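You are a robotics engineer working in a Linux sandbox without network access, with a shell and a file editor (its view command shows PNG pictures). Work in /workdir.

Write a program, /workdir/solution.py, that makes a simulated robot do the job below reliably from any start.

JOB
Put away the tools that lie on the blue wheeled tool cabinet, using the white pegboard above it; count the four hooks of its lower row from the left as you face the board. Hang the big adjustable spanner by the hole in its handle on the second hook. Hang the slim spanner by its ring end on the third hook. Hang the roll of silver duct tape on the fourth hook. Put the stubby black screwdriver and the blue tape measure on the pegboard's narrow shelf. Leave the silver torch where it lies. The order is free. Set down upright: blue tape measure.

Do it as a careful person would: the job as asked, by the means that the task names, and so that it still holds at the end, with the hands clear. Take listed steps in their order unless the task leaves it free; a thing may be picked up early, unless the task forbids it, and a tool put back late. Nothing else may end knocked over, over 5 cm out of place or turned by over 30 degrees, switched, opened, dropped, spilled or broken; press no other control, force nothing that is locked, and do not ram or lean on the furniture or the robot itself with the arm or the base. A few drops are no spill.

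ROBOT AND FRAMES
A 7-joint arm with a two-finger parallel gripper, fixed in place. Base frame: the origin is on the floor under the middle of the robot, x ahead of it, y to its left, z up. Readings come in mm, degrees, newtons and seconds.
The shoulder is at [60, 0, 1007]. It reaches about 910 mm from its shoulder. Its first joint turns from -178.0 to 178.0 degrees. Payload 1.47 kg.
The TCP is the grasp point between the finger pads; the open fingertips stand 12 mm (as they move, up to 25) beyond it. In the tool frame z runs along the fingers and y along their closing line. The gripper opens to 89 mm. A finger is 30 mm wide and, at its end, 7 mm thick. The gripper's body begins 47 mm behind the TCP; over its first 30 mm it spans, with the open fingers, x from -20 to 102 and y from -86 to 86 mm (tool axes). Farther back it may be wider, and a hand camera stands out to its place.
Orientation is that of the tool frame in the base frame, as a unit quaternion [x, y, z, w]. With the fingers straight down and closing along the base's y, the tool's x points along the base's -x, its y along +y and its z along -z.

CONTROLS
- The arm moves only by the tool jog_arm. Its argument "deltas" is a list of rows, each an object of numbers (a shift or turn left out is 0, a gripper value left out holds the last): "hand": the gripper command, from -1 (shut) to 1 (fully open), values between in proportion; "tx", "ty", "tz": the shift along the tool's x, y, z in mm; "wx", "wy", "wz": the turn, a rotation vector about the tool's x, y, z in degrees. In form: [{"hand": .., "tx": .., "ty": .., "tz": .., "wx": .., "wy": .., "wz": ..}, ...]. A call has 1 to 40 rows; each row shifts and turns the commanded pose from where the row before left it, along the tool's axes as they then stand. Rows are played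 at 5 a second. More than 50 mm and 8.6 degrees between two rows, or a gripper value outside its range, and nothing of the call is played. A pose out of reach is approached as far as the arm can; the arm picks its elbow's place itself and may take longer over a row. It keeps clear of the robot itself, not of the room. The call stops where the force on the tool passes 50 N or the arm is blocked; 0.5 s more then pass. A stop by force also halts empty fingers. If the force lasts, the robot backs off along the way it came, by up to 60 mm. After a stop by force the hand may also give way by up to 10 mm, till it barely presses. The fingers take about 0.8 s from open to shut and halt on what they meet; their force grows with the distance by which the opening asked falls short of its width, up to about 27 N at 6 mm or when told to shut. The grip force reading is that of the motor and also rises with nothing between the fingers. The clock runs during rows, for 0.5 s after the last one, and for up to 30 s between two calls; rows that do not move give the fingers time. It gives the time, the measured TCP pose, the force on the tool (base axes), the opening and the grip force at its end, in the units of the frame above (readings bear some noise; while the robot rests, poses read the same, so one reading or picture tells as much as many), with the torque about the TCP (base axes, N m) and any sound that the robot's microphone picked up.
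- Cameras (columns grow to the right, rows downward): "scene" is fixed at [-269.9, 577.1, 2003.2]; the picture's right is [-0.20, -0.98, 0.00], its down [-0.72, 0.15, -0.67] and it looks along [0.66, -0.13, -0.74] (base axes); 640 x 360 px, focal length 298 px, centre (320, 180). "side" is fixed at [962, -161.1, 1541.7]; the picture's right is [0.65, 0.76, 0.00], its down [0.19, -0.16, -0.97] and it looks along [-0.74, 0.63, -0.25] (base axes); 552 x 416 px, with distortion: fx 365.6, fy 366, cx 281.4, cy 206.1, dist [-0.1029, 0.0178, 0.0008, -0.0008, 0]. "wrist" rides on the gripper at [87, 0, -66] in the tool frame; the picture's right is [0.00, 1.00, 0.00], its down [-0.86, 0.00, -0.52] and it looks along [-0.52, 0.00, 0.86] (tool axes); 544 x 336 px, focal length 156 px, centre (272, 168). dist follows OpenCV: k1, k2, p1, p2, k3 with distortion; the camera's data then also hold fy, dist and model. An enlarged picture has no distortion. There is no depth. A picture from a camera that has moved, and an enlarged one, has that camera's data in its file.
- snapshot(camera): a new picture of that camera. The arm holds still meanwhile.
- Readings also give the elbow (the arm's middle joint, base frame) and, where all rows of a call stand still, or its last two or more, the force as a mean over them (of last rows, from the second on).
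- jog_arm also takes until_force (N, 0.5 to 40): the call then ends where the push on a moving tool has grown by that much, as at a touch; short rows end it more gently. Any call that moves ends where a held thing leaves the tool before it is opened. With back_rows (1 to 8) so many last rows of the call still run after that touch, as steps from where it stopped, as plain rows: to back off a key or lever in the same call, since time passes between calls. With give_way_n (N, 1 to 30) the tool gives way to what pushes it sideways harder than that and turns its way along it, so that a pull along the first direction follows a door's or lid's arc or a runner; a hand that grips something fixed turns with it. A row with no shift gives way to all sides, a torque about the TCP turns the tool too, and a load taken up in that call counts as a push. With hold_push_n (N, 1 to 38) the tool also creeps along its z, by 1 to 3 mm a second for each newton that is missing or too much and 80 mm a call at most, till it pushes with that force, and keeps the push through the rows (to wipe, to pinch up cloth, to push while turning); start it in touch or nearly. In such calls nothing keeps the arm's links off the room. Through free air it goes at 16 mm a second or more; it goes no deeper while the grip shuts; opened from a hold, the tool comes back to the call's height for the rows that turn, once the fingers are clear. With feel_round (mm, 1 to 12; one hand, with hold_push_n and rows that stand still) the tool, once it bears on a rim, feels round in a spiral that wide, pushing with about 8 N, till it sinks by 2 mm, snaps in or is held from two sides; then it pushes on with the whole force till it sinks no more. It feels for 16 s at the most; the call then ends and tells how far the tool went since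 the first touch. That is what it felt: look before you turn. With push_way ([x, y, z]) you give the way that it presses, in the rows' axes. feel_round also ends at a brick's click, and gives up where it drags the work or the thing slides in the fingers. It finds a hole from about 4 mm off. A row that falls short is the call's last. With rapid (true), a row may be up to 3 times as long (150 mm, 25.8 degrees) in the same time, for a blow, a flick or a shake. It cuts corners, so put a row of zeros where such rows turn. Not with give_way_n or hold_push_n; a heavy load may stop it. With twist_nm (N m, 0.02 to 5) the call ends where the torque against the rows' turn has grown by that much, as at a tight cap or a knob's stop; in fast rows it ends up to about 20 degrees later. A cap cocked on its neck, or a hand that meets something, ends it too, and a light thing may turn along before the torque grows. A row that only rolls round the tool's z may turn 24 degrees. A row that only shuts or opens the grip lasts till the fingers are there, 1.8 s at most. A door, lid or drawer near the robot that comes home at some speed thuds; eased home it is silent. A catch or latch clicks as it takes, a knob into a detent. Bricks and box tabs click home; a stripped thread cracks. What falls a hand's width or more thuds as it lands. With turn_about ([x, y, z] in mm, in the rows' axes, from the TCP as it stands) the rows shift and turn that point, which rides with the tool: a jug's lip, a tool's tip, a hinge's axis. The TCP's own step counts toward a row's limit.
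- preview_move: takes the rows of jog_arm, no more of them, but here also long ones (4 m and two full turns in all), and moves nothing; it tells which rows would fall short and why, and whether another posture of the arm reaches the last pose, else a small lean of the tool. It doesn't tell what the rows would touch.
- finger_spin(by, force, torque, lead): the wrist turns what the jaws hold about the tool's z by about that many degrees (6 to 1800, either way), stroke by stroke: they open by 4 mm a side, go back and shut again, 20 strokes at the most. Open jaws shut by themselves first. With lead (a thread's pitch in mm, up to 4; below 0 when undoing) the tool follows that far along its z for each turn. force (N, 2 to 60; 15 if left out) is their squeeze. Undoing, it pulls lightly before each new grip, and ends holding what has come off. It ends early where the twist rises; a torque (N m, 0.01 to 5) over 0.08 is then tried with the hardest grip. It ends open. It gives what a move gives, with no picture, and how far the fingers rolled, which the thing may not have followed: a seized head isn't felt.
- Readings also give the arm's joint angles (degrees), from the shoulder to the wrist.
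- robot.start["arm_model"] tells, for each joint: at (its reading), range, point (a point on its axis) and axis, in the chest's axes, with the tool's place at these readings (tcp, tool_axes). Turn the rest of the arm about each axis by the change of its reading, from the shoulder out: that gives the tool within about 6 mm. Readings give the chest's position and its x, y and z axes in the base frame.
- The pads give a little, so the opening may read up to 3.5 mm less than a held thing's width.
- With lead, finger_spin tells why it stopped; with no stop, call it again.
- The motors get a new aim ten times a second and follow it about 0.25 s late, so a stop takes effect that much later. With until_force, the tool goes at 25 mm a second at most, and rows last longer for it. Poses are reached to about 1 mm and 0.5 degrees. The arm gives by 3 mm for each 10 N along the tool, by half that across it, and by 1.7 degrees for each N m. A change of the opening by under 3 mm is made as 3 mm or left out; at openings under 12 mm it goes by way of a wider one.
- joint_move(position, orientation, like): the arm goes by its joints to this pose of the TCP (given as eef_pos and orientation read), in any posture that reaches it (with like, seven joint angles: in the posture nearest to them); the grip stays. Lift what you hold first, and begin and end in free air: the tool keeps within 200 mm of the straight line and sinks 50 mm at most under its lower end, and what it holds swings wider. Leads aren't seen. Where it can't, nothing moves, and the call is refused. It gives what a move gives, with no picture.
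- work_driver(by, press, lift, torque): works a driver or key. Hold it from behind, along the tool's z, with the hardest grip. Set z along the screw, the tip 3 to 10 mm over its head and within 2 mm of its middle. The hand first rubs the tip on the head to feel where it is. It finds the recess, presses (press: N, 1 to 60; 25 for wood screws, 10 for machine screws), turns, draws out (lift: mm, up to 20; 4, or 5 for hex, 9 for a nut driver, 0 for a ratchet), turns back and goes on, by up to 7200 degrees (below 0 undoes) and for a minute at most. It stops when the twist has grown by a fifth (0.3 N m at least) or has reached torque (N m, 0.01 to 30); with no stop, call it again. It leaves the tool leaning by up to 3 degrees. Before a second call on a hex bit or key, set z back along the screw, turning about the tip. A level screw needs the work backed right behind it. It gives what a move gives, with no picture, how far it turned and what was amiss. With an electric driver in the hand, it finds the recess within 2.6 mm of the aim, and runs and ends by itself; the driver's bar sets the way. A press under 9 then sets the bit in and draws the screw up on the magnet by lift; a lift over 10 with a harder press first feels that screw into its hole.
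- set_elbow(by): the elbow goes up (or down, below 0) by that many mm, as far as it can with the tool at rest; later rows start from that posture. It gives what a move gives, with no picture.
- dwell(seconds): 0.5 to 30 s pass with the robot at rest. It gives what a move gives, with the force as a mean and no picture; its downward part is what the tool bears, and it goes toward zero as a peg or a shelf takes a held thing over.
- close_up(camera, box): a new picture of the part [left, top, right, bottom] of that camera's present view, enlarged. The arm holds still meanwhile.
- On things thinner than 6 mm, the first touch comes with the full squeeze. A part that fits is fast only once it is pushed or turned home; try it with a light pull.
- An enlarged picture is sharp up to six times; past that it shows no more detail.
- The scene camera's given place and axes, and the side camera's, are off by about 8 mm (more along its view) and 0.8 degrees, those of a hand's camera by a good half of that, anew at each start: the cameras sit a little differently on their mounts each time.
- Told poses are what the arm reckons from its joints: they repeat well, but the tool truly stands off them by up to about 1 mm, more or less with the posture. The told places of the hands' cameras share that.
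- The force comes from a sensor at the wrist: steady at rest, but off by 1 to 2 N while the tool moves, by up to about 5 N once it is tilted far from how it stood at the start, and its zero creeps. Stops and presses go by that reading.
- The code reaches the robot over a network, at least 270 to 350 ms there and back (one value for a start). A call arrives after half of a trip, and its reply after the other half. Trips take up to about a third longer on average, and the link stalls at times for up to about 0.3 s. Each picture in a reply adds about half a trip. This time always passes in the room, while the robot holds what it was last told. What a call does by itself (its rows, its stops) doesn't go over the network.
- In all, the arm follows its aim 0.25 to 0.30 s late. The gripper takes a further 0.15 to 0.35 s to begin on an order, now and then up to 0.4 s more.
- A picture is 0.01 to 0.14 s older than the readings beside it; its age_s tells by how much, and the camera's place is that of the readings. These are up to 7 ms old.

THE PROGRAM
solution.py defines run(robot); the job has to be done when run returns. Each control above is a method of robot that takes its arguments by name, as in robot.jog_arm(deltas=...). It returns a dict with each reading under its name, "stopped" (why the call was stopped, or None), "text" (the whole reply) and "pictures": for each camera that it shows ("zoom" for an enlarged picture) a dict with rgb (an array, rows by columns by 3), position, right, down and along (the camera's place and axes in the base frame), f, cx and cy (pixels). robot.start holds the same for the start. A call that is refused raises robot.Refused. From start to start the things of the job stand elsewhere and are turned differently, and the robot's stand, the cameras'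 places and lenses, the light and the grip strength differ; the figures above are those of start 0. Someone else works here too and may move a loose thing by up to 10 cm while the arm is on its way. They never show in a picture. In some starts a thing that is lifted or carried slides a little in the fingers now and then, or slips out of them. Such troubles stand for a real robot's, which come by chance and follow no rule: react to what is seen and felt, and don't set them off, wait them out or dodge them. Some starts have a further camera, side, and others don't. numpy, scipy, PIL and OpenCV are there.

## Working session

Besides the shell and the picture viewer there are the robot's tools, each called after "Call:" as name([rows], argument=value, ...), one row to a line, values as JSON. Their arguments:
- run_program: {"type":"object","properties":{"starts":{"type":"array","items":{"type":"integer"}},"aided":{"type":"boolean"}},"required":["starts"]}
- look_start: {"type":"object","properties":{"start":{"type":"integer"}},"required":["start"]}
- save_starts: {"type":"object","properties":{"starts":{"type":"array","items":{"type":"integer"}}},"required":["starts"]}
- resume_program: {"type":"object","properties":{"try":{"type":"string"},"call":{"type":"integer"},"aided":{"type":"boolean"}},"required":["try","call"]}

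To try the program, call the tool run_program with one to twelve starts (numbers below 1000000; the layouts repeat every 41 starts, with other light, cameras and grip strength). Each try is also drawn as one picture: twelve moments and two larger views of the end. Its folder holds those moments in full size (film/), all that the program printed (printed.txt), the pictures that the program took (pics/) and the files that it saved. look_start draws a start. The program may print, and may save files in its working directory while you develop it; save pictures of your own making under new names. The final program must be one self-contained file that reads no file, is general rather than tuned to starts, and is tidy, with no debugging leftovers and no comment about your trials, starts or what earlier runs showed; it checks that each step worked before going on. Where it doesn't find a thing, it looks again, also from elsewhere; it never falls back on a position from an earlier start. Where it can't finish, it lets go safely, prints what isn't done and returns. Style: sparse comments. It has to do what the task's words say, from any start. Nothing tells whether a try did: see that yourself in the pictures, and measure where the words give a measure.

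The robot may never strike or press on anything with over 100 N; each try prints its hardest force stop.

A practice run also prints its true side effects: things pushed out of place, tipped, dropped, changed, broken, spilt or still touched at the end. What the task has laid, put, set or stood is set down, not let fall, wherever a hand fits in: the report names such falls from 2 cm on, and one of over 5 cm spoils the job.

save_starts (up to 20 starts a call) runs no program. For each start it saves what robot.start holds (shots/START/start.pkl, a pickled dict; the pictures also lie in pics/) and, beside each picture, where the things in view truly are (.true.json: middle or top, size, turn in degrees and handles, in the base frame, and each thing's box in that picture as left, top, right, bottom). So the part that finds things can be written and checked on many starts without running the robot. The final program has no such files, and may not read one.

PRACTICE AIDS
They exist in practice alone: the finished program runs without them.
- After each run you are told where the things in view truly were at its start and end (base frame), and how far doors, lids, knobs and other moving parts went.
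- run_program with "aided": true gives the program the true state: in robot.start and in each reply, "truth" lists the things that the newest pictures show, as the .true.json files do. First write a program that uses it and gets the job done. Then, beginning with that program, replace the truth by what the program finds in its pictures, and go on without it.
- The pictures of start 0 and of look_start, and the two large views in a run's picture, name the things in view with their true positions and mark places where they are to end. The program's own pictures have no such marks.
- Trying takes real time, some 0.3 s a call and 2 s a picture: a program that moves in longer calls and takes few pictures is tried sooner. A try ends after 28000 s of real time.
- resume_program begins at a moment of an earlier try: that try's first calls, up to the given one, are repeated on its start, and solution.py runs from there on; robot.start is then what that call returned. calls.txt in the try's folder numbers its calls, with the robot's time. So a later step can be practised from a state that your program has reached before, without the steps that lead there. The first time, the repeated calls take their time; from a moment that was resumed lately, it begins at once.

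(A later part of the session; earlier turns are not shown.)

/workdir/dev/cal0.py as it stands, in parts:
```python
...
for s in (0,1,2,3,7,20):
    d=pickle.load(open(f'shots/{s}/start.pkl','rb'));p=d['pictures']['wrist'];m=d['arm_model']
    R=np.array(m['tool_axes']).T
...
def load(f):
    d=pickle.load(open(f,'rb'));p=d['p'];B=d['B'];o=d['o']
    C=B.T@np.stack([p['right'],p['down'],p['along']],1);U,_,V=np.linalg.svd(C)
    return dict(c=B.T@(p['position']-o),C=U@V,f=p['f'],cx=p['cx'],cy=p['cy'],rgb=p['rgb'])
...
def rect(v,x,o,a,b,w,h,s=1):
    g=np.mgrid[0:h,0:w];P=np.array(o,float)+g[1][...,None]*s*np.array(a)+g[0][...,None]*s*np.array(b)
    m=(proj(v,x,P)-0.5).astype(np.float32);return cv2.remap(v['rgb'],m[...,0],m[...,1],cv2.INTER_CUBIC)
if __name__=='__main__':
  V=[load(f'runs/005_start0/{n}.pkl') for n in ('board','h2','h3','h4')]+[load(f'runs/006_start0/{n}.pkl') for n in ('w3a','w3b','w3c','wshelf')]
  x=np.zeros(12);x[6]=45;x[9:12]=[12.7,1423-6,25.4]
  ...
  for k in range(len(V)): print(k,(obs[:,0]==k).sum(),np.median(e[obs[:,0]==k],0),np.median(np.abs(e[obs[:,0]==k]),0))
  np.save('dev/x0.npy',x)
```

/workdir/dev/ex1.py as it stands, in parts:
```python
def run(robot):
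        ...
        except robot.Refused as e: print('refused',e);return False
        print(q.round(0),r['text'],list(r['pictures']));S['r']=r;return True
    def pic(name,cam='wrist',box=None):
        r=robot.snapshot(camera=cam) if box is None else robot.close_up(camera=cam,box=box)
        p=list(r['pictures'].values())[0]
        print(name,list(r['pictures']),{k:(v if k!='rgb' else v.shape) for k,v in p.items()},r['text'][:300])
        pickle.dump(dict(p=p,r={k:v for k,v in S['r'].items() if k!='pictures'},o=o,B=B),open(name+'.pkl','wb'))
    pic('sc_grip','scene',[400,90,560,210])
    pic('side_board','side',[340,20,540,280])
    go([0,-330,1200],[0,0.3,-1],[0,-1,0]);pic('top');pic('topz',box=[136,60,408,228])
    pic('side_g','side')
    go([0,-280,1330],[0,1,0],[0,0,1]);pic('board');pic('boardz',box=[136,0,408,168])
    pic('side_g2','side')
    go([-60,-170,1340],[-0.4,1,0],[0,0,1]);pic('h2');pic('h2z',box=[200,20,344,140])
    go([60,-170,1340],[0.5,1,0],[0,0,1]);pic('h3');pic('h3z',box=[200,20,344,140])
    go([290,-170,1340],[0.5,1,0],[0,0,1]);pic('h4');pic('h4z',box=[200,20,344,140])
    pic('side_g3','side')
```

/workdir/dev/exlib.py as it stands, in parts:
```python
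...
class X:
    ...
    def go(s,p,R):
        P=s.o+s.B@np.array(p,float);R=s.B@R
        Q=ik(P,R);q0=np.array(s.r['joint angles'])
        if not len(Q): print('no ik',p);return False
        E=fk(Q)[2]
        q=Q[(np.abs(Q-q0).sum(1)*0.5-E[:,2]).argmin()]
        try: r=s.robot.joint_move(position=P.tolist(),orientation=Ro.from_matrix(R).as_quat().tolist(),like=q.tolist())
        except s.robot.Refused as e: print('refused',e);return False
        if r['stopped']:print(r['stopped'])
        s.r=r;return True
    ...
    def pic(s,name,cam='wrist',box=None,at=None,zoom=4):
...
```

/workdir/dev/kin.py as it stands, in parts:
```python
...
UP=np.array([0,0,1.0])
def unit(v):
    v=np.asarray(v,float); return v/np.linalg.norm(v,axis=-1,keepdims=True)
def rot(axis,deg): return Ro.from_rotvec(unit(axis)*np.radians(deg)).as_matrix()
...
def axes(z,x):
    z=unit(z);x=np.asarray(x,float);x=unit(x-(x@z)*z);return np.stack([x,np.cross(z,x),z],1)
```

View /workdir/view/m.png

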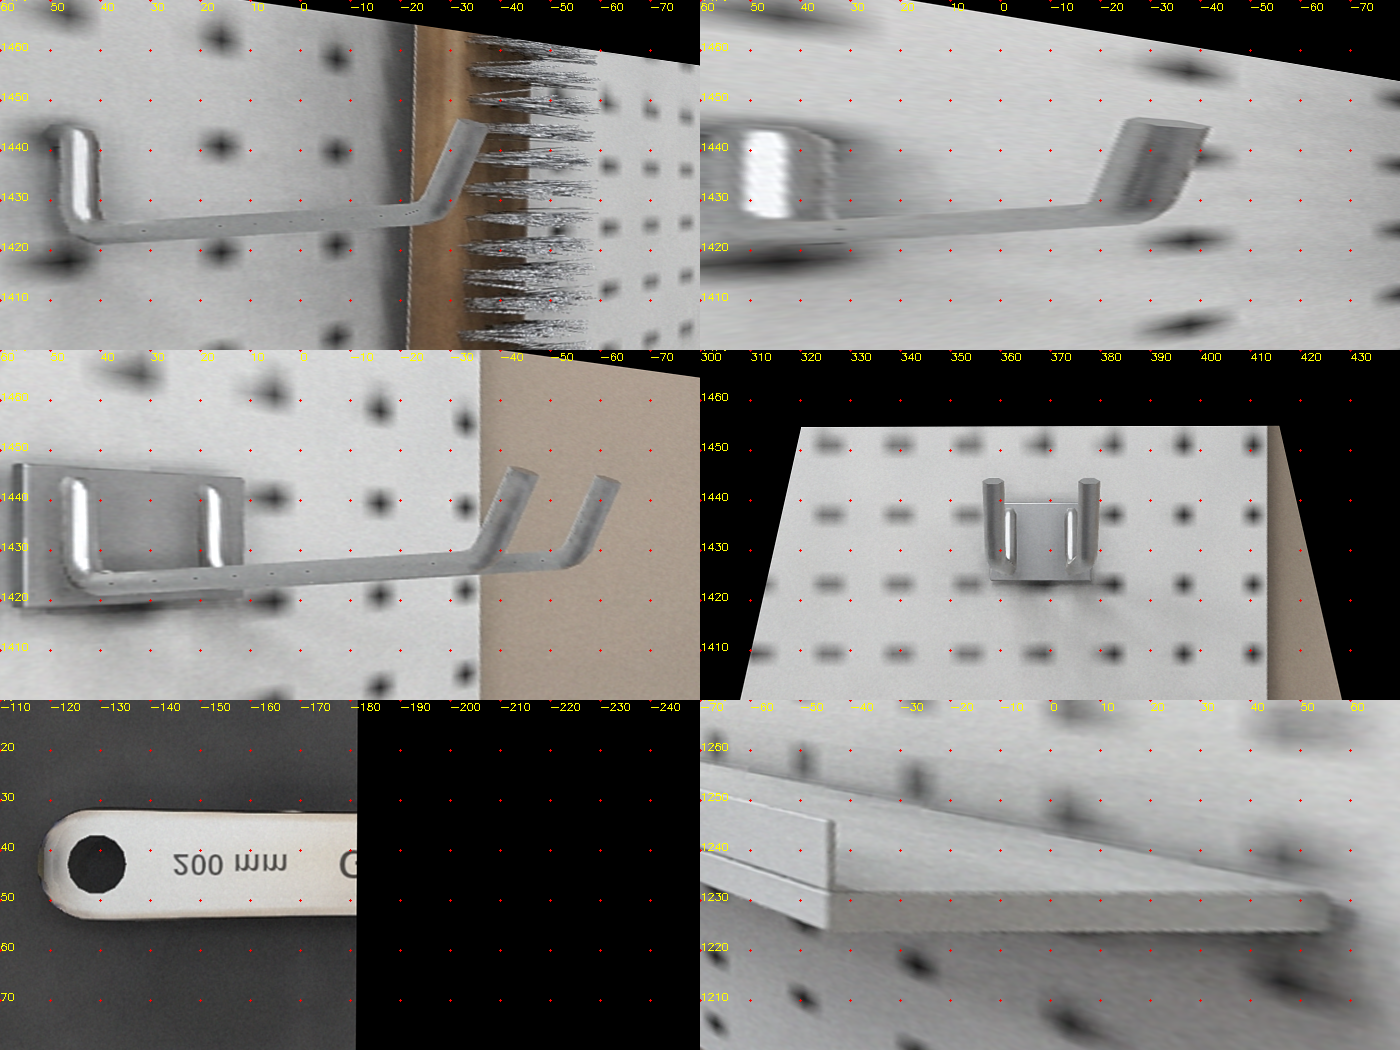

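```bash
cd /workdir; cat > dev/meas.py <<'E'
import sys;sys.path.insert(0,'dev')
from cal0 import *
x=np.load('dev/x0.npy')
def grid(im,o1,o2,s,sg=(1,-1),st=50):
    im=np.ascontiguousarray(im);h,w=im.shape[:2]
    for k in range(0,w,int(st/s)):
        [cv2.circle(im,(k,j),1,(255,0,0),-1) for j in range(0,h,int(st/s))]
        cv2.putText(im,str(int(o1+sg[0]*k*s)),(k,10),0,.35,(255,255,0),1)
    for j in range(0,h,int(st/s)): cv2.putText(im,str(int(o2+sg[1]*j*s)),(0,j),0,.35,(255,255,0),1)
    return im
L=lambda n:load(f'runs/005_start0/{n}.pkl')
a=grid(rect(L('top'),x,[-400,100,972],[1,0,0],[0,-1,0],800,550,1),-400,100,1)
b=grid(rect(L('board'),x,[-550,48.7,1700],[1,0,0],[0,0,-1],880,550,1.25),-550,1700,1.25)
z=np.zeros(6)
c=grid(rect(L('side_g3'),z,[290,-700,1600],[0,1,0],[0,0,-1],800,450,1),-700,1600,1)
d=grid(rect(L('side_board'),z,[470,-150,1750],[0,1,0],[0,0,-1],880,450,1.25),-150,1750,1.25)
cv2.imwrite('view/m.png',np.vstack([np.hstack([a,b]),np.hstack([c,d])])[...,::-1])
E
python3 dev/meas.py >/dev/null
python3 - <<'E'
import pickle,numpy as np
# rough triangulation of the mast head and pole from scene pictures
def ray(s,x,y):
    p=pickle.load(open(f'/workdir/shots/{s}/start.pkl','rb'))['pictures']['scene']
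    d=p['along']+p['right']*(x-p['cx'])/p['f']+p['down']*(y-p['cy'])/p['f'];return p['position'],d/np.linalg.norm(d)
def tri(rs):
    A=sum(np.eye(3)-np.outer(d,d) for c,d in rs);b=sum((np.eye(3)-np.outer(d,d))@c for c,d in rs);return np.linalg.solve(A,b).round()
print('head led',tri([ray(0,521,212),ray(1,526,173),ray(7,567,142),ray(8,105,81),ray(11,85,52),ray(9,48,75)]))
print('mast foot',tri([ray(11,152,271),ray(8,175,345)]))
E
```

```text
head led [ -38.  169. 1579.]
mast foot [-46. 101. 721.]
```

View /workdir/view/m.png

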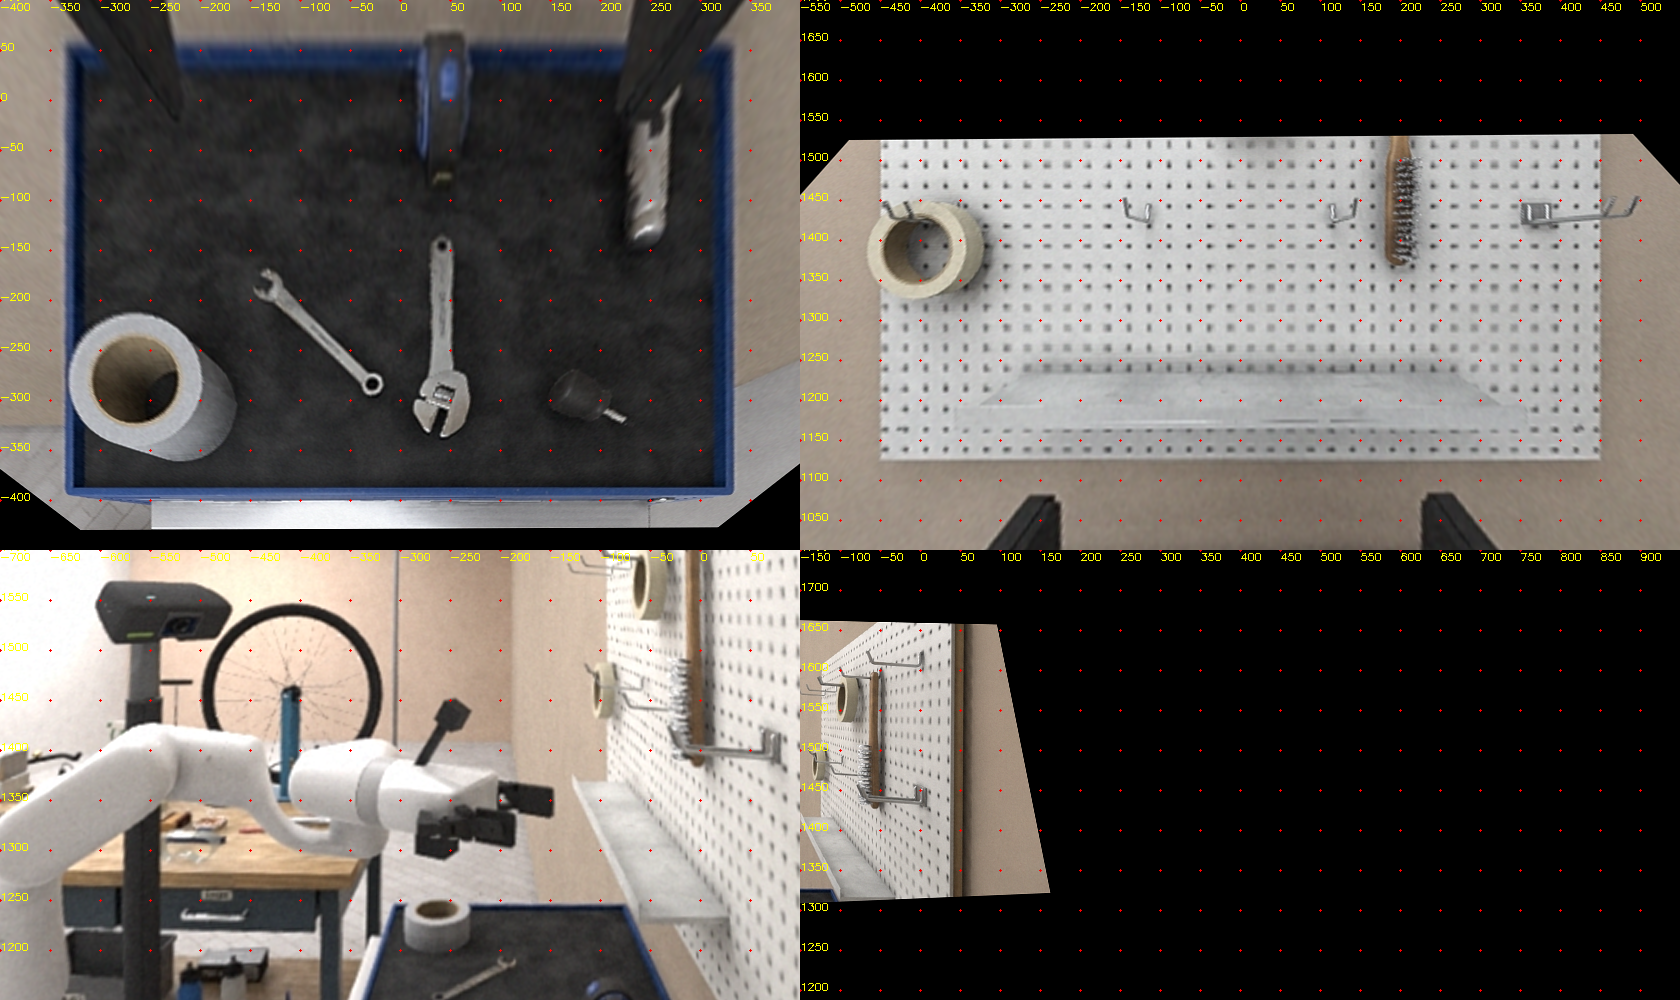

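```bash
cd /workdir; cat > dev/meas2.py <<'E'
import sys;sys.path.insert(0,'dev')
from kin import *
ims=[]
for s in (0,7,8,11,9,5):
    p=pickle.load(open(f'shots/{s}/start.pkl','rb'))['pictures']['scene'];im=p['rgb'].copy()
    C=np.stack([p['right'],p['down'],p['along']],1)
    def pr(P):
        q=(np.array(P,float)-p['position'])@C;return int(p['cx']+p['f']*q[0]/q[2]),int(p['cy']+p['f']*q[1]/q[2])
    mx,my=float(sys.argv[1]),float(sys.argv[2])
    for z in range(600,1600,100): cv2.circle(im,pr([mx,my,z]),2,(255,0,0),-1)
    for z in range(600,1100,100): cv2.circle(im,pr([60,0,z]),2,(0,255,0),-1)
    for z in (1510,1585):
        cv2.polylines(im,[np.array([pr([-130,85,z]),pr([10,85,z]),pr([10,255,z]),pr([-130,255,z])])],True,(255,255,0))
    ims.append(im)
cv2.imwrite('view/m.png',np.vstack([np.hstack(ims[:3]),np.hstack(ims[3:])])[...,::-1])
E
python3 dev/meas2.py -90 170
```

```text
(no output)
```

View /workdir/view/m.png

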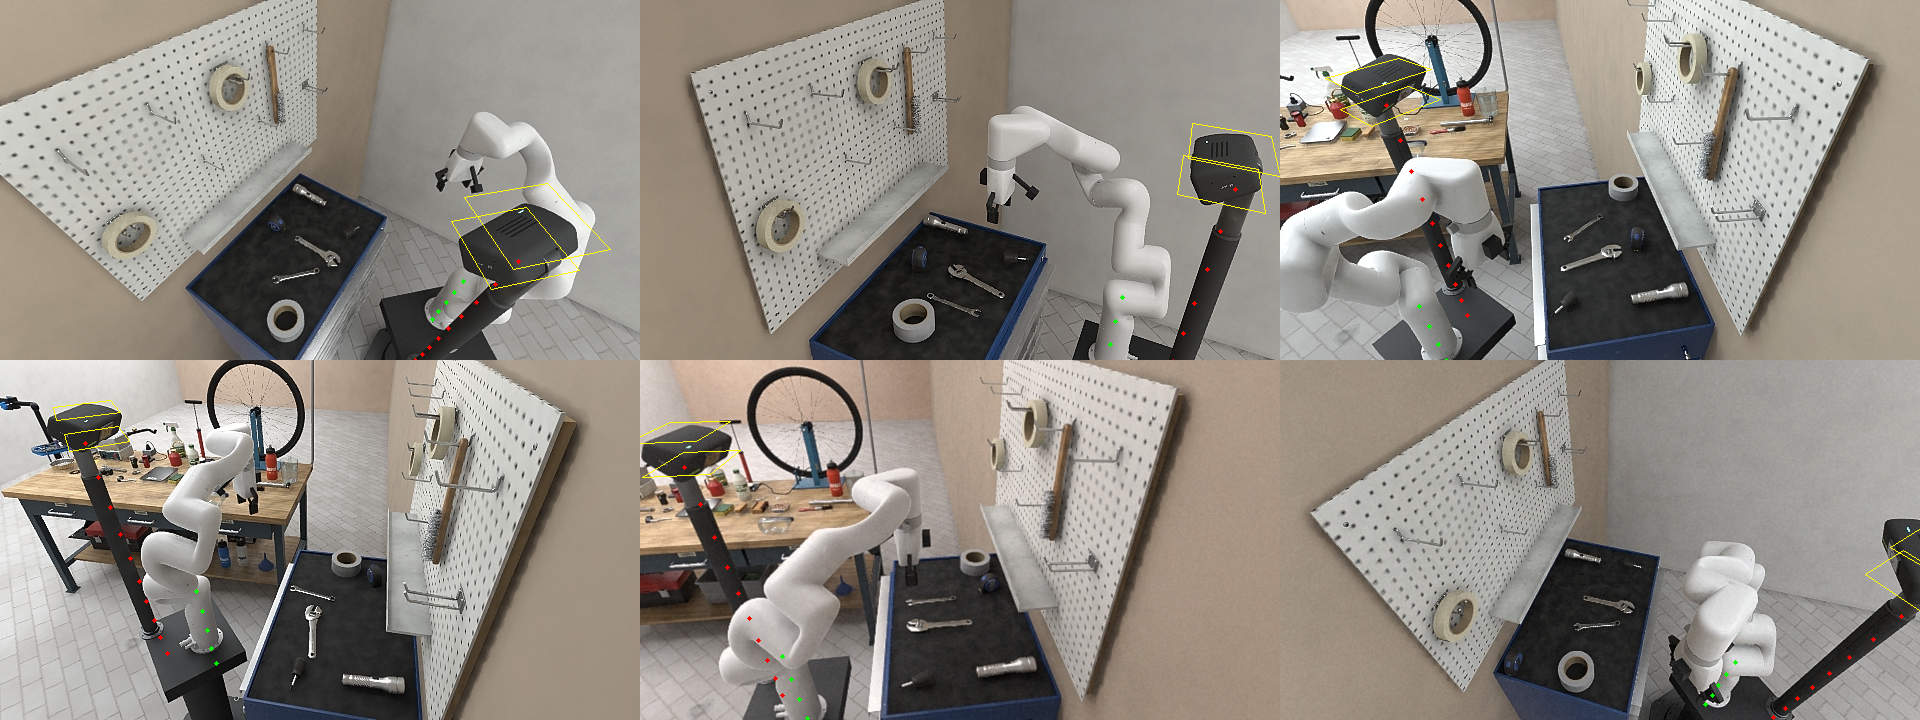

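```bash
cd /workdir; cat > dev/ex3.py <<'E'
def run(robot):
    x=X(robot);D=np.array
    sp=robot.start['pictures']['side'];c=sp['position']
    P=D([450,150,1330.]);d=unit(P-c);Cs=np.stack([sp['right'],sp['down'],sp['along']],1)
    v=(P+[0,0,40]-c)@Cs;px,py=sp['cx']+sp['f']*v[0]/v[2],sp['cy']+sp['f']*v[1]/v[2]
    box=[px-120,py-90,px+120,py+90]
    z=unit(-UP-(-UP@d)*d);z=rot(d,-50)@z
    if z[0]<0: z=rot(d,100)@z
    for nm,xx in (('gx',-d),('gy',np.cross(d,z))):
        x.go(x.B.T@(P-x.o),x.B.T@axes(z,xx))
        for h in (1,-0.5):
            x.r=robot.jog_arm(deltas=[{'hand':h}]);print(x.r['text'][:330],list(x.r['pictures']))
            x.pic(nm+str(int(h)),'side',box)
    x.r=robot.jog_arm(deltas=[{'hand':1}])
    x.go([0,-300,1300],axes([0,1,-0.3],[0,0,1]))
    def show(r): print(r['time'],r['eef_pos'],r['joint angles'],r['elbow'],r['contact_force'],r['stopped'])
    show(x.r)
    show(robot.jog_arm(deltas=[{}]*10))
    show(robot.jog_arm(deltas=[{'tz':10}]*5))
    show(robot.jog_arm(deltas=[{'tz':-10}]*5))
    show(robot.set_elbow(by=-100))
    show(robot.jog_arm(deltas=[{}]*10))
    show(robot.jog_arm(deltas=[{'tz':10}]*5))
    show(robot.jog_arm(deltas=[{'tz':-10}]*5))
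    show(robot.jog_arm(deltas=[{'tz':0.5}]))
    show(robot.jog_arm(deltas=[{'tz':0.5}]))
    print(robot.preview_move(deltas=[{'tz':100},{'tz':400}]))
E
cat dev/kin.py dev/exlib.py dev/ex3.py > solution.py
```

```text
(no output)
```

Call:
run_program(starts=[0], aided=true)

```text
start 0: the program ran to its end; ended at 40 s after 22 calls; force stops 0; side effects: none; picture: runs/007_start0/film.png
truly, at the start (base frame, mm): stubby screwdriver middle [371.0, 304.0, 976.0], turned -66.0 degrees; pegboard shelf top [443.0, 655.0, 1228.0], turned -45.0 degrees; tape measure middle [446.0, 604.0, 993.0], turned -128.0 degrees; adjustable spanner middle [313.0, 465.0, 968.0], turned -135.0 degrees; bottom second pegboard hook top [362.0, 735.0, 1423.0], turned -45.0 degrees; spanner middle [227.0, 557.0, 964.0], turned 91.0 degrees; bottom third pegboard hook top [523.0, 574.0, 1423.0], turned -45.0 degrees; duct tape middle [73.0, 610.0, 984.0], turned 47.0 degrees; bottom right pegboard hook top [698.0, 389.0, 1423.0], turned -45.0 degrees
truly, at the end (base frame, mm): stubby screwdriver middle [371.0, 304.0, 976.0], turned -66.0 degrees; pegboard shelf top [443.0, 655.0, 1228.0], turned -45.0 degrees; tape measure middle [446.0, 604.0, 993.0], turned -128.0 degrees; adjustable spanner middle [313.0, 465.0, 968.0], turned -135.0 degrees; bottom second pegboard hook top [362.0, 735.0, 1423.0], turned -45.0 degrees; spanner middle [227.0, 557.0, 964.0], turned 91.0 degrees; bottom third pegboard hook top [523.0, 574.0, 1423.0], turned -45.0 degrees; duct tape middle [73.0, 610.0, 984.0], turned 47.0 degrees; bottom right pegboard hook top [698.0, 389.0, 1423.0], turned -45.0 degrees; wire brush middle [595.0, 538.0, 1497.0], turned 45.0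 degrees; top tool cabinet drawer middle [261.0, 473.0, 872.0], slid to 0.0 (shut 0.0, open 375.0); masking tape middle [470.0, 664.0, 1589.0], turned 124.0 degrees
truly, parts that move: top tool cabinet drawer slides from 0 (shut) to 375 (open) mm: 0 at the start, 0 to 0 on the way, 0 at the end
40.0, 1202.0] [0.3, -0.1, -0.5] None
37.2 [231.3, 442.4, 1299.6] [151.3, -52.3, -35.0, 124.3, -98.5, 81.4, 75.7] [255.0, -72.1, 1220.1] [0.3, 0.1, -0.5] None
38.3 [231.2, 442.6, 1299.7] [151.3, -52.3, -35.1, 124.3, -98.5, 81.5, 75.7] [255.0, -72.1, 1220.1] [0.4, 0.1, -0.4] None
39.4 [231.1, 443.8, 1299.6] [151.4, -52.1, -35.2, 124.1, -98.6, 81.3, 75.8] [254.0, -71.9, 1221.1] [0.5, 0.1, -0.6] None
{'stopped': None, 'text': 'would fall short: row 2 (row 2: the arm is stretched; short by 55.0 mm and 0.0 degrees; no clear posture reaches the last pose from here)', 'would fall short': 'row 2 (row 2: the arm is stretched; short by 55.0 mm and 0.0 degrees; no clear posture reaches the last pose from here)', 'truth': [{'name': 'stubby screwdriver', 'centre': [371.0, 304.0, 976.0], 'size': [95.0, 36.0, 33.0], 'yaw': -66.0, 'tilt': 0, 'foot_top_z': [960.0, 993.0], 'handles': [[360.0, 328.0, 976.0]]}, {'name': 'pegboard shelf', 'top': [443.0, 655.0, 1228.0], 'size': [532.0, 90.0], 'yaw': -45.0}, {'name': 'tape measure', 'centre': [446.0, 604.0, 993.0], 'size': [72.0, 32.0, 67.0], 'yaw': -128.0, 'tilt': 1, 'foot_top_z': [960.0, 1027.0]}, {'name': 'adjustable spanner', 'centre': [313.0, 465.0, 968.0], 'size': [208.0, 56.0, 15.0], 'yaw': -135.0, 'tilt': 0, 'foot_top_z': [960.0, 975.0], 'handles': [[340.0, 491.0, 965.0]]}, {'name': 'bottom second pegboard hook', 'top': [362.0, 735.0, 1423.0], 'size': [6.0, 38.0], 'yaw': -45.0}, {'name': 'spanner', 'centre': [227.0, 557.0, 964.0], 'size': [174.0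, 30.0, 9.0], 'yaw': 91.0, 'tilt': 1, 'foot_top_z': [958.0, 969.0], 'handles': [[228.0, 557.0, 964.0]]}, {'name': 'bottom third pegboard hook', 'top': [523.0, 574.0, 1423.0], 'size': [6.0, 38.0], 'yaw': -45.0}, {'name': 'duct tape', 'centre': [73.0, 610.0, 984.0], 'size': [115.0, 115.0, 48.0], 'yaw': 47.0, 'tilt': 0, 'foot_top_z': [960.0, 1008.0]}, {'name': 'bottom right pegboard hook', 'top': [698.0, 389.0, 1423.0], 'size': [6.0, 42.0], 'yaw': -45.0}, {'name': 'wire brush', 'centre': [595.0, 538.0, 1497.0], 'size': [266.0, 30.0, 40.0], 'yaw': 45.0, 'tilt': 88, 'foot_top_z': [1364.0, 1631.0], 'handles': [[603.0, 545.0, 1574.0]]}, {'name': 'top tool cabinet drawer', 'centre': [261.0, 473.0, 872.0], 'handles': [[146.0, 358.0, 912.0]], 'moves': 'slides', 'axis': [-0.71, -0.71, 0.0], 'now': 0.0, 'shut_open': [0.0, 375.0]}, {'name': 'masking tape', 'centre': [470.0, 664.0, 1589.0], 'size': [112.0, 112.0, 25.0], 'yaw': 124.0, 'tilt': 93, 'foot_top_z': [1519.0, 1658.0]}], 'pictures': {}}
```

```bash
cd /workdir; R=runs/007_start0; grep -v "^eef\|^orient\|^contact\|^wrist\|^chest\|^elbow\|^joint" $R/printed.txt | cut -c1-170 | head -30; cat > dev/meas.py <<'E'
import sys;sys.path.insert(0,'dev')
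from cal0 import *
def grid(im,o1,o2,s,sg=(1,-1),st=20):
    im=np.ascontiguousarray(im);h,w=im.shape[:2]
    for k in range(0,w,int(st/s)):
        [cv2.circle(im,(k,j),1,(255,0,0),-1) for j in range(0,h,int(st/s))]
        cv2.putText(im,str(int(o1+sg[0]*k*s)),(k,10),0,.33,(0,0,255),1)
    for j in range(0,h,int(st/s)): cv2.putText(im,str(int(o2+sg[1]*j*s)),(0,j),0,.33,(0,0,255),1)
    return im
ims=[]
for n in ('gx1','gx0','gy1','gy0'):
    f=f'runs/007_start0/{n}.pkl';d=pickle.load(open(f,'rb'));v=load(f)
    R=d['B'].T@Ro.from_quat(d['r']['orientation']).as_matrix();p=d['B'].T@(D:=np.array(d['r']['eef_pos'])-d['o'])
    b=R[:,1] if n[1]=='x' else R[:,0]
    ims.append(grid(rect(v,np.zeros(6),p-300*R[:,2]+120*b,R[:,2],-b,700,440,0.5),-300,120,0.5))
cv2.imwrite('view/m.png',np.vstack([np.hstack(ims[:2]),np.hstack(ims[2:])])[...,::-1])
E
python3 dev/meas.py >/dev/null
```

```text
time: 6.0
mean force: [0.4, -0.05, -0.26]
width: 88.8
finger_force: 0.0
time: 8.7
mean force: [0.45, 0.05, -0.27]
width: 22.8
finger_force: 0.0
time: 13.9
mean force: [0.45, 0.05, -0.21]
width: 88.8
finger_force: 0.0
time: 16.4
mean force: [0.43, 0.03, -0.2]
width: 22.0
finger_force: 0.1
21.5 [230.2, 443.4, 1299.7] [74.0, -33.9, 2.3, 126.2, -61.5, 33.6, 68.0] [24.9, -115.0, 1278.8] [0.1, 0.4, -0.7] None
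24.4 [231.1, 442.8, 1300.1] [74.2, -34.0, 2.0, 126.3, -61.3, 33.4, 67.6] [25.0, -115.9, 1279.0] [0.4, 0.0, -0.5] None
26.2 [265.2, 476.7, 1285.9] [70.7, -26.1, 0.6, 122.4, -65.3, 27.5, 70.8] [32.1, -77.1, 1292.8] [0.3, 0.0, -0.5] None
28.1 [230.6, 442.8, 1299.6] [73.0, -34.1, 2.8, 126.4, -60.6, 32.8, 67.3] [22.1, -115.1, 1278.8] [0.4, 0.0, -0.5] None
30.5 [230.5, 443.4, 1299.5] [166.3, -61.8, -36.7, 125.0, -107.7, 95.1, 72.8] [299.0, -26.1, 1183.0] [0.5, 0.1, -0.6] None
33.4 [231.0, 443.2, 1299.5] [166.2, -61.4, -36.8, 124.9, -107.5, 95.2, 73.1] [298.0, -25.9, 1184.0] [0.4, 0.1, -0.5] None
35.3 [264.8, 476.7, 1285.5] [160.5, -56.1, -44.0, 121.5, -107.1, 82.7, 74.4] [281.9, -40.0, 1202.0] [0.3, -0.1, -0.5] None
37.2 [231.3, 442.4, 1299.6] [151.3, -52.3, -35.0, 124.3, -98.5, 81.4, 75.7] [255.0, -72.1, 1220.1] [0.3, 0.1, -0.5] None
38.3 [231.2, 442.6, 1299.7] [151.3, -52.3, -35.1, 124.3, -98.5, 81.5, 75.7] [255.0, -72.1, 1220.1] [0.4, 0.1, -0.4] None
39.4 [231.1, 443.8, 1299.6] [151.4, -52.1, -35.2, 124.1, -98.6, 81.3, 75.8] [254.0, -71.9, 1221.1] [0.5, 0.1, -0.6] None
{'stopped': None, 'text': 'would fall short: row 2 (row 2: the arm is stretched; short by 55.0 mm and 0.0 degrees; no clear posture reaches the last pose from here)', 'wo
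```

View /workdir/view/m.png

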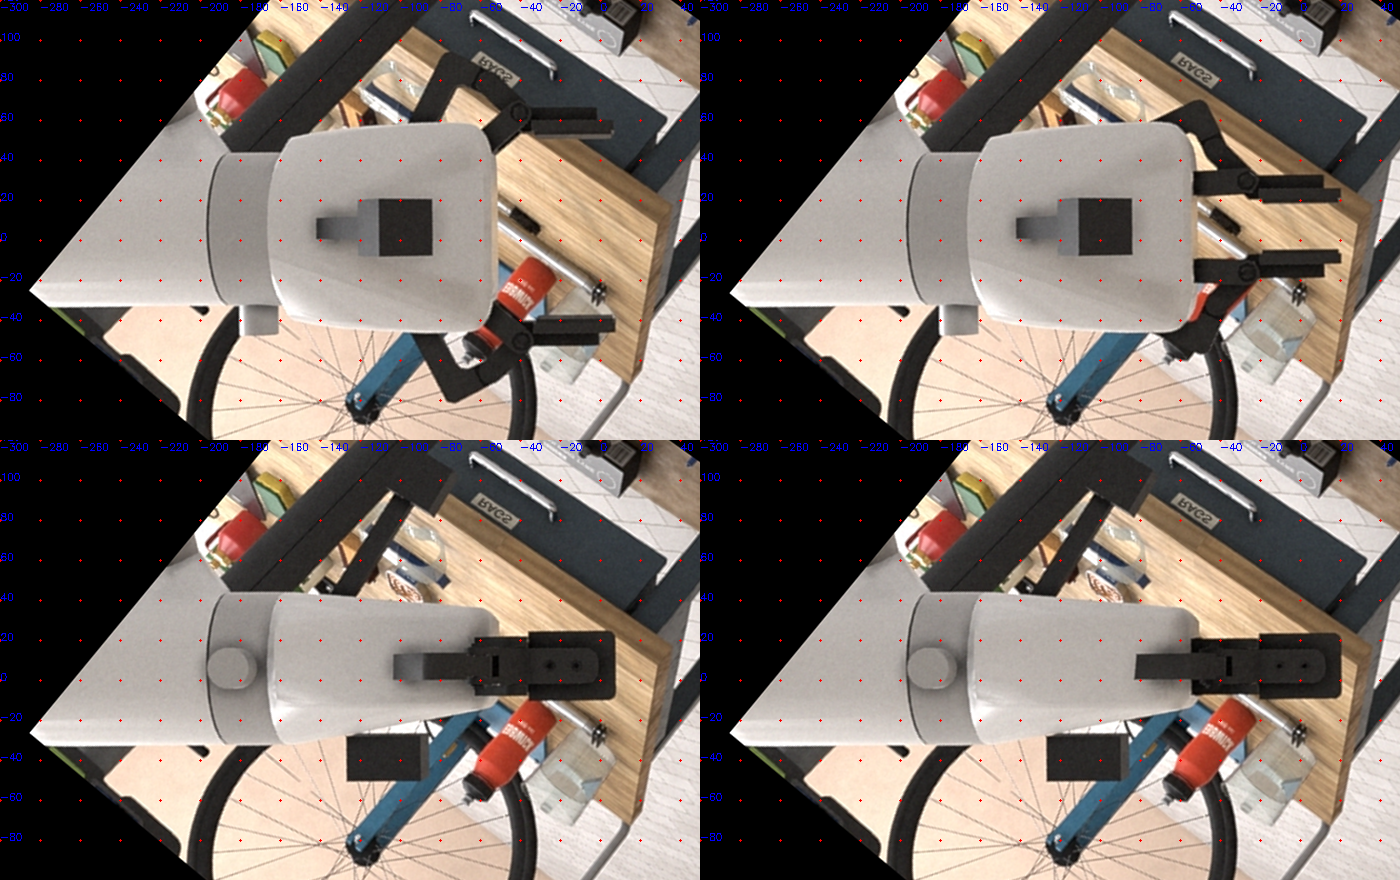

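```bash
cd /workdir; mkdir -p dev/src; cat > dev/src/10_head.py <<'E'
"""Put the tools on the cabinet away on the pegboard.

Work is done in a room frame: x runs right along the board, y into the board
(its face is y = 0) and z up from the floor. Lengths are in mm, angles in degrees.
"""
from collections import namedtuple

import cv2
import numpy as np
from scipy import ndimage
from scipy.optimize import least_squares
from scipy.spatial.transform import Rotation

X, Y, Z = np.eye(3)
inv = np.linalg.inv
rng = np.random.default_rng(0)

MAT = 960.0
CABINET = np.array([333.0, 226.0])
RIM_WIDTH, RIM_HEIGHT = 10.0, 12.0
PEG_PITCH = 25.4
SHELF_HALF, SHELF_DEPTH, LIP_HEIGHT = 266.0, 92.0, 14.0


class Trouble(Exception):
    """A step did not work out."""


class Lost(Trouble):
    """The carried thing has left the fingers."""


# ---------------------------------------------------------------- geometry

def unit(v):
    v = np.asarray(v, float)
    return v / np.maximum(np.linalg.norm(v, axis=-1, keepdims=True), 1e-9)


def frame(p=(0, 0, 0), R=np.eye(3)):
    p, R = np.asarray(p, float), np.asarray(R, float)
    T = np.zeros(np.broadcast_shapes(p.shape[:-1], R.shape[:-2]) + (4, 4))
    T[..., :3, :3], T[..., :3, 3], T[..., 3, 3] = R, p, 1
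    return T


def spin(axis, angle):
    a = np.radians(angle)
    i, j = (axis + 1) % 3, (axis + 2) % 3
    R = np.zeros(np.shape(a) + (3, 3))
    R[..., axis, axis] = 1
    R[..., i, i] = R[..., j, j] = np.cos(a)
    R[..., j, i], R[..., i, j] = np.sin(a), -np.sin(a)
    return R


def turn(axis, angle):
    return frame(R=spin(axis, angle))


def twist(v):
    """Frames from rows of a shift and a rotation vector."""
    v = np.asarray(v, float)
    return frame(v[..., :3], Rotation.from_rotvec(v[..., 3:], degrees=True).as_matrix())


def untwist(T):
    return np.r_[T[:3, 3], Rotation.from_matrix(T[:3, :3]).as_rotvec(degrees=True)]


def apart(A, B):
    """Distance and angle between two poses."""
    d = untwist(inv(A) @ B)
    return np.linalg.norm(d[:3]), np.linalg.norm(d[3:])


def axes(z, x):
    z = unit(z)
    x = unit(x - np.dot(x, z) * z)
    return np.stack([x, np.cross(z, x), z], 1)


def moved(T, points):
    return np.asarray(points, float) @ np.swapaxes(T[..., :3, :3], -1, -2) + T[..., None, :3, 3]


def at(T, point):
    return T[..., :3, :3] @ np.asarray(point, float) + T[..., :3, 3]


def between(A, B, step, angle):
    """Poses from after A up to B, no more than a step or an angle apart."""
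    d = untwist(inv(A) @ B)
    n = int(np.ceil(max(np.linalg.norm(d[:3]) / step, np.linalg.norm(d[3:]) / angle, 1e-6)))
    return list(A @ twist(np.arange(1, n + 1)[:, None] / n * d))


def heading(v):
    return np.degrees(np.arctan2(v[1], v[0]))


def grid(*ranges):
    return np.stack(np.meshgrid(*ranges, indexing="ij"), -1).reshape(-1, len(ranges)).astype(float)


def block(low, high):
    """An obstacle: middle, half sizes, yaw and corner radius in plan."""
    low, high = np.array(low, float), np.array(high, float)
    return np.r_[(low + high) / 2, (high - low) / 2, 0, 0]


def gaps(balls, blocks):
    """For each ball (x, y, z, radius), its distance from the nearest block."""
    best = np.full(balls.shape[:-1], 1e3)
    for x, y, z, hx, hy, hz, yaw, r in blocks:
        c, s = np.cos(np.radians(yaw)), np.sin(np.radians(yaw))
        dx, dy = balls[..., 0] - x, balls[..., 1] - y
        plan = np.hypot(np.maximum(np.abs(c * dx + s * dy) - hx + r, 0),
                        np.maximum(np.abs(c * dy - s * dx) - hy + r, 0)) - r
        best = np.minimum(best, np.hypot(np.maximum(plan, 0), np.maximum(np.abs(balls[..., 2] - z) - hz, 0)))
    return best - balls[..., 3]


def carried(T, balls):
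    p = moved(T, balls[:, :3])
    return np.concatenate([p, np.broadcast_to(balls[:, 3:], p.shape[:-1] + (1,))], -1)


E
cat > dev/src/20_arm.py <<'E'
# ---------------------------------------------------------------- the arm

SHOULDER = np.array([60.0, 0, 1007])
UPPER, FORE, WRIST = np.array([[52.5, 0, 293], [-77.5, 0, 342.5], [-76, 0, 246.8]])
FLIP = np.diag([-1.0, -1, 1])
OPEN = 88.9
MAST = [block((-140, 130, 700), (-60, 210, 1500)), block((-135, 80, 1495), (15, 260, 1595))]
COLUMN = [block((-10, -70, 600), (130, 70, 1070))]
UPPER_BALLS = np.array([[20, 0, 170, 70], [52, 0, 250, 62], [52, 45, 293, 62], [52, -45, 293, 62]], float)
FORE_BALLS = np.array([[-45, 0, 35, 65], [-77, 0, 90, 54], [-77, 0, 150, 52], [-77, 0, 210, 52]], float)
YOKE_BALLS = np.array([[0, s * y, z, r] for s in (-1, 1) for y, z, r in ((35, -85, 42), (50, -40, 40), (48, 0, 44))], float)
WRIST_BALLS = np.array([[0, 0, 0, 48], [-40, 0, 10, 50], [-76, 0, -5, 50], [-76, 0, 35, 46]], float)


def finger_tip(width):
    """How far the fingertips stand beyond the TCP at an opening."""
    return np.sqrt(55.0 ** 2 - (35.5 - (OPEN - width) / 2) ** 2) - 30


def hand_balls(width):
    tip, w = finger_tip(width), width / 2
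    side = [(x, w + 4, tip - z, 4) for x in (-11, 0, 11) for z in (4, 13)]
    side += [(x, w + 7, tip - z, 7) for x in (-8, 8) for z in (20, 33)]
    side += [(0, w + 13, tip - 47, 15), (0, 44 + 0.8 * w, -44 - 0.6 * w, 12), (0, 30 + w, -40 - 0.3 * w, 12),
             (0, 31, -69, 24), (0, 25, -100, 31), (0, 17, -135, 38), (-45, 8, -100, 21)]
    middle = [(0, 0, -69, 24), (0, 0, -175, 41), (0, -45, -175, 14), (95, 0, -88, 24), (62, 0, -116, 14)]
    return np.array(side + [(x, -y, z, r) for x, y, z, r in side] + middle, float)


def links(q):
    """Frames of the upper arm, forearm, wrist yoke, wrist and tool in the base frame."""
    R3 = spin(2, q[..., 0]) @ spin(1, q[..., 1]) @ spin(2, q[..., 2])
    R4 = R3 @ spin(1, q[..., 3])
    R5 = R4 @ spin(2, q[..., 4])
    R6 = R5 @ spin(1, q[..., 5])
    elbow = SHOULDER + R3 @ UPPER
    wrist = elbow + R4 @ FORE
    return (frame(SHOULDER, R3), frame(elbow, R4), frame(wrist, R5), frame(wrist, R6),
            frame(wrist + R6 @ WRIST, R6 @ spin(2, q[..., 6]) @ FLIP))


def solve(T, limits):
    """Joint angles that give a tool pose, sampled over the last joint."""
    q7 = np.arange(limits[6, 0], limits[6, 1], 2.0)
    R6 = T[:3, :3] @ FLIP @ spin(2, -q7)
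    wrist = T[:3, 3] - SHOULDER - R6 @ WRIST
    a, b = np.linalg.norm(UPPER), np.linalg.norm(FORE)
    bend = ((wrist ** 2).sum(1) - a * a - b * b) / (2 * a * b)
    q7, R6, wrist, bend = (v[np.abs(bend) < 0.985] for v in (q7, R6, wrist, bend))
    q4 = np.degrees(np.arccos(bend) + np.arctan2(UPPER[0], UPPER[2]) - np.arctan2(FORE[0], FORE[2]))
    R4 = spin(1, q4)
    w, w3 = unit(wrist), unit(UPPER + R4 @ FORE)
    cone = (w3 * R4[:, :, 2]).sum(1)
    f3 = unit(R4[:, :, 2] - cone[:, None] * w3)
    lean = (R6[:, :, 1] * w).sum(1)
    e1 = unit(R6[:, :, 1] - lean[:, None] * w)
    swivel = -cone * lean / np.sqrt((1 - cone ** 2) * (1 - lean ** 2) + 1e-12)
    found = []
    for side in (1, -1):
        f = swivel[:, None] * e1 + side * np.sqrt(np.clip(1 - swivel ** 2, 0, 1))[:, None] * np.cross(w, e1)
        R3 = np.stack([w, f, np.cross(w, f)], 2) @ np.stack([w3, f3, np.cross(w3, f3)], 1)
        M = np.swapaxes(R3 @ R4, 1, 2) @ R6
        for s in (1, -1):
            q = np.degrees([np.arctan2(s * R3[:, 1, 2], s * R3[:, 0, 2]), s * np.arccos(np.clip(R3[:, 2, 2], -1, 1)),
                            np.arctan2(s * R3[:, 2, 1], -s * R3[:, 2, 0]), np.radians(q4),
                            np.arctan2(-M[:, 0, 1], M[:, 1, 1]), np.arctan2(-M[:, 2, 0], M[:, 2, 2]), np.radians(q7)])
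            found.append(q.T[np.abs(swivel) < 1])
    q = np.concatenate(found)
    return q[((q > limits[:, 0]) & (q < limits[:, 1])).all(1)]


class Arm:
    """Moves the robot in the room frame, clear of the blocks it is given."""

    def __init__(self, robot):
        self.robot, self.reading = robot, robot.start
        self.limits = np.array(robot.start["arm_model"]["range"]) + [8, -8]
        self.room = np.eye(4)
        self.blocks = []
        self.load = None
        self.held_width = None

    @property
    def pose(self):
        R = Rotation.from_quat(self.reading["orientation"]).as_matrix()
        return inv(self.room) @ frame(self.reading["eef_pos"], R)

    @property
    def joints(self):
        return np.array(self.reading["joint angles"], float)

    @property
    def width(self):
        return self.reading["width"]

    @property
    def force(self):
        return self.room[:3, :3].T @ np.array(self.reading.get("mean force", self.reading["contact_force"]))

    def tool_balls(self, width=None, load=None):
        balls = hand_balls(self.width if width is None else width)
        load = self.load if load is None else load
        return balls if load is None else np.vstack([balls, load])

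    def arm_gap(self, q, blocks):
        parts = [carried(T, b) for T, b in zip(links(q), (UPPER_BALLS, FORE_BALLS, YOKE_BALLS, WRIST_BALLS))]
        balls = np.concatenate(parts, -2)
        own = np.minimum(gaps(balls, MAST).min(-1), gaps(balls[..., 8:, :], COLUMN).min(-1))
        balls[..., :3] = moved(inv(self.room), balls[..., :3])
        return np.minimum(own, gaps(balls, blocks).min(-1))

    def gap(self, q):
        tool, balls = links(q)[4], self.tool_balls()
        own = gaps(carried(tool, balls), MAST + COLUMN).min(-1) - 20
        room = gaps(carried(inv(self.room) @ tool, balls), self.blocks).min(-1)
        return np.minimum(np.minimum(own, room), self.arm_gap(q, self.blocks))

    def strain(self, q):
        """A cost for postures with a low elbow, a stretched arm or a joint near its stop."""
        room = np.minimum(q - self.limits[:, 0], self.limits[:, 1] - q)
        return (np.clip(25 - room, 0, None).sum(-1) * 3 + np.clip(60 - q[..., 3], 0, None) * 2
                + (1300 - links(q)[1][..., 2, 3]) * 0.5)

    def postures(self, poses, blocks):
        """Ways through the poses without a jump of the joints: their first and last postures and a cost."""
        track = [solve(self.room @ poses[0], self.limits)]
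        for before, T in zip(poses, poses[1:]):
            q = solve(self.room @ T, self.limits)
            if not len(q) or not len(track[0]):
                return np.zeros((0, 7)), np.zeros((0, 7)), np.zeros(0)
            jump = np.linalg.norm(track[-1][:, None] - q, axis=2)
            distance, angle = apart(before, T)
            smooth = jump.min(1) < 14 + 0.7 * distance + 2.5 * angle
            track = [t[smooth] for t in track + [q[jump.argmin(1)]]]
        track = np.array(track)
        gap = self.arm_gap(track, blocks).min(0)
        cost = self.strain(track).max(0) + np.clip(50 - gap, 0, None) * 2
        return track[0, gap > 8], track[-1, gap > 8], cost[gap > 8]

    def passable(self, a, b, need):
        q = np.linspace(a, b, int(np.abs(b - a).max() / 2) + 2)
        away = np.abs(q - a).max(1), np.abs(q - b).max(1)
        gap = self.gap(q)
        return (gap >= np.minimum(need, np.minimum(gap[0] + 0.5 * away[0], gap[-1] + 0.5 * away[1]) - 1)).all()

    def route(self, goal, need=25):
        """Postures that lead to the goal, by growing a tree from each end."""
        start = self.joints
        if self.passable(start, goal, need):
            return [goal]
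        trees = [[(start, None)], [(goal, None)]]
        for n in range(500):
            spread = 20 + n / 5
            aim = start + rng.random() * (goal - start) + rng.normal(0, spread, 7)
            aim = np.clip(aim, *self.limits.T)
            if self.gap(aim) < need + 10:
                continue
            ends = []
            for tree in trees:
                node = min(tree, key=lambda t: np.linalg.norm(t[0] - aim))
                if self.passable(node[0], aim, need):
                    tree.append((aim, node))
                    ends.append(tree[-1])
            if len(ends) == 2:
                path, node = [], ends[0]
                while node:
                    path.insert(0, node[0])
                    node = node[1]
                node = ends[1][1]
                while node:
                    path.append(node[0])
                    node = node[1]
                return self.shorten(path, need)[1:]
        raise Trouble("no clear way for the arm")

    def shorten(self, path, need):
        for _ in range(25):
            i = rng.integers(1, len(path) - 1)
            if self.passable(path[i - 1], path[i + 1], need):
                del path[i]
                if len(path) == 2:
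                    break
                continue
            q = path[i] + rng.random(7) * 0.6 * ((path[i - 1] + path[i + 1]) / 2 - path[i])
            if self.gap(q) > need and self.passable(path[i - 1], q, need) and self.passable(q, path[i + 1], need):
                path[i] = q
        return path

    def take(self, reply):
        self.reading = reply
        if self.held_width is not None and self.width < self.held_width * 0.55:
            self.held_width = self.load = None
            raise Lost("it slipped out of the fingers")
        return reply["stopped"]

    def travel(self, goal):
        """Go by the joints to a posture."""
        for _ in range(3):
            try:
                for q in self.route(goal):
                    for step in np.linspace(self.joints, q, int(np.abs(q - self.joints).max() / 50) + 2)[1:]:
                        T = links(step)[4]
                        stop = self.take(self.robot.joint_move(
                            position=T[:3, 3].tolist(), like=step.tolist(),
                            orientation=Rotation.from_matrix(T[:3, :3]).as_quat().tolist()))
                        if stop:
                            raise Trouble(f"the arm was stopped on its way ({stop})")
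                return
            except self.robot.Refused as refusal:
                why = refusal
        raise Trouble(f"a move was refused ({why})")

    def reach(self, poses):
        """Go to the handiest of several tool poses; earlier ones are preferred."""
        options = []
        for rank, T in enumerate(poses):
            if gaps(carried(T, self.tool_balls()), self.blocks).min() > 20:
                q, _, cost = self.postures([T], self.blocks)
                if len(q):
                    cost = cost + np.linalg.norm(q - self.joints, axis=1) + 10 * rank
                    options.append((cost.min(), q[cost.argmin()]))
        if not options:
            raise Trouble("a pose is out of reach")
        self.travel(min(options, key=lambda o: o[0])[1])

    def jog(self, poses, step=12.0, angle=4.0, **options):
        """Go in straight lines through the poses; returns why the arm stopped, if it did."""
        path = [self.pose]
        for T in poses:
            path += between(path[-1], T, step, angle)
        keys = ("tx", "ty", "tz", "wx", "wy", "wz")
        rows = [dict(zip(keys, untwist(inv(a) @ b).tolist())) for a, b in zip(path, path[1:])]
        for i in range(0, len(rows), 40):
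            stop = self.take(self.robot.jog_arm(deltas=rows[i:i + 40], **options))
            if stop:
                return stop
        return None

    def shift(self, v, **options):
        return self.jog([frame(v) @ self.pose], **options)

    def rest(self, seconds=0.5):
        self.take(self.robot.dwell(seconds=seconds))
        return self.force

    def set_width(self, width):
        self.take(self.robot.jog_arm(deltas=[{"hand": float(np.clip(2 * width / OPEN - 1, -1, 1))}]))


E
python3 - <<'E'
import sys;sys.path.insert(0,'/workdir/dev')
import io,contextlib
with contextlib.redirect_stdout(io.StringIO()): from cal0 import *
x=np.load('dev/x0.npy')
for a,b in (('runs/005_start0/board','runs/005_start0/boardz'),('runs/006_start0/w3c','runs/006_start0/h3c')):
    A,B=[rect(load(n+'.pkl'),x,[60,48.7,1470],[1,0,0],[0,0,-1],400,320,0.25).mean(2).astype(np.float32) for n in (a,b)]
    w=np.eye(2,3,dtype=np.float32)
    print(cv2.findTransformECC(A,cv2.GaussianBlur(B,(0,0),3),w,cv2.MOTION_TRANSLATION)[1][:,2]*0.25)
E
```

```text
[-0.083  0.005]
[-0.156  2.045]
```

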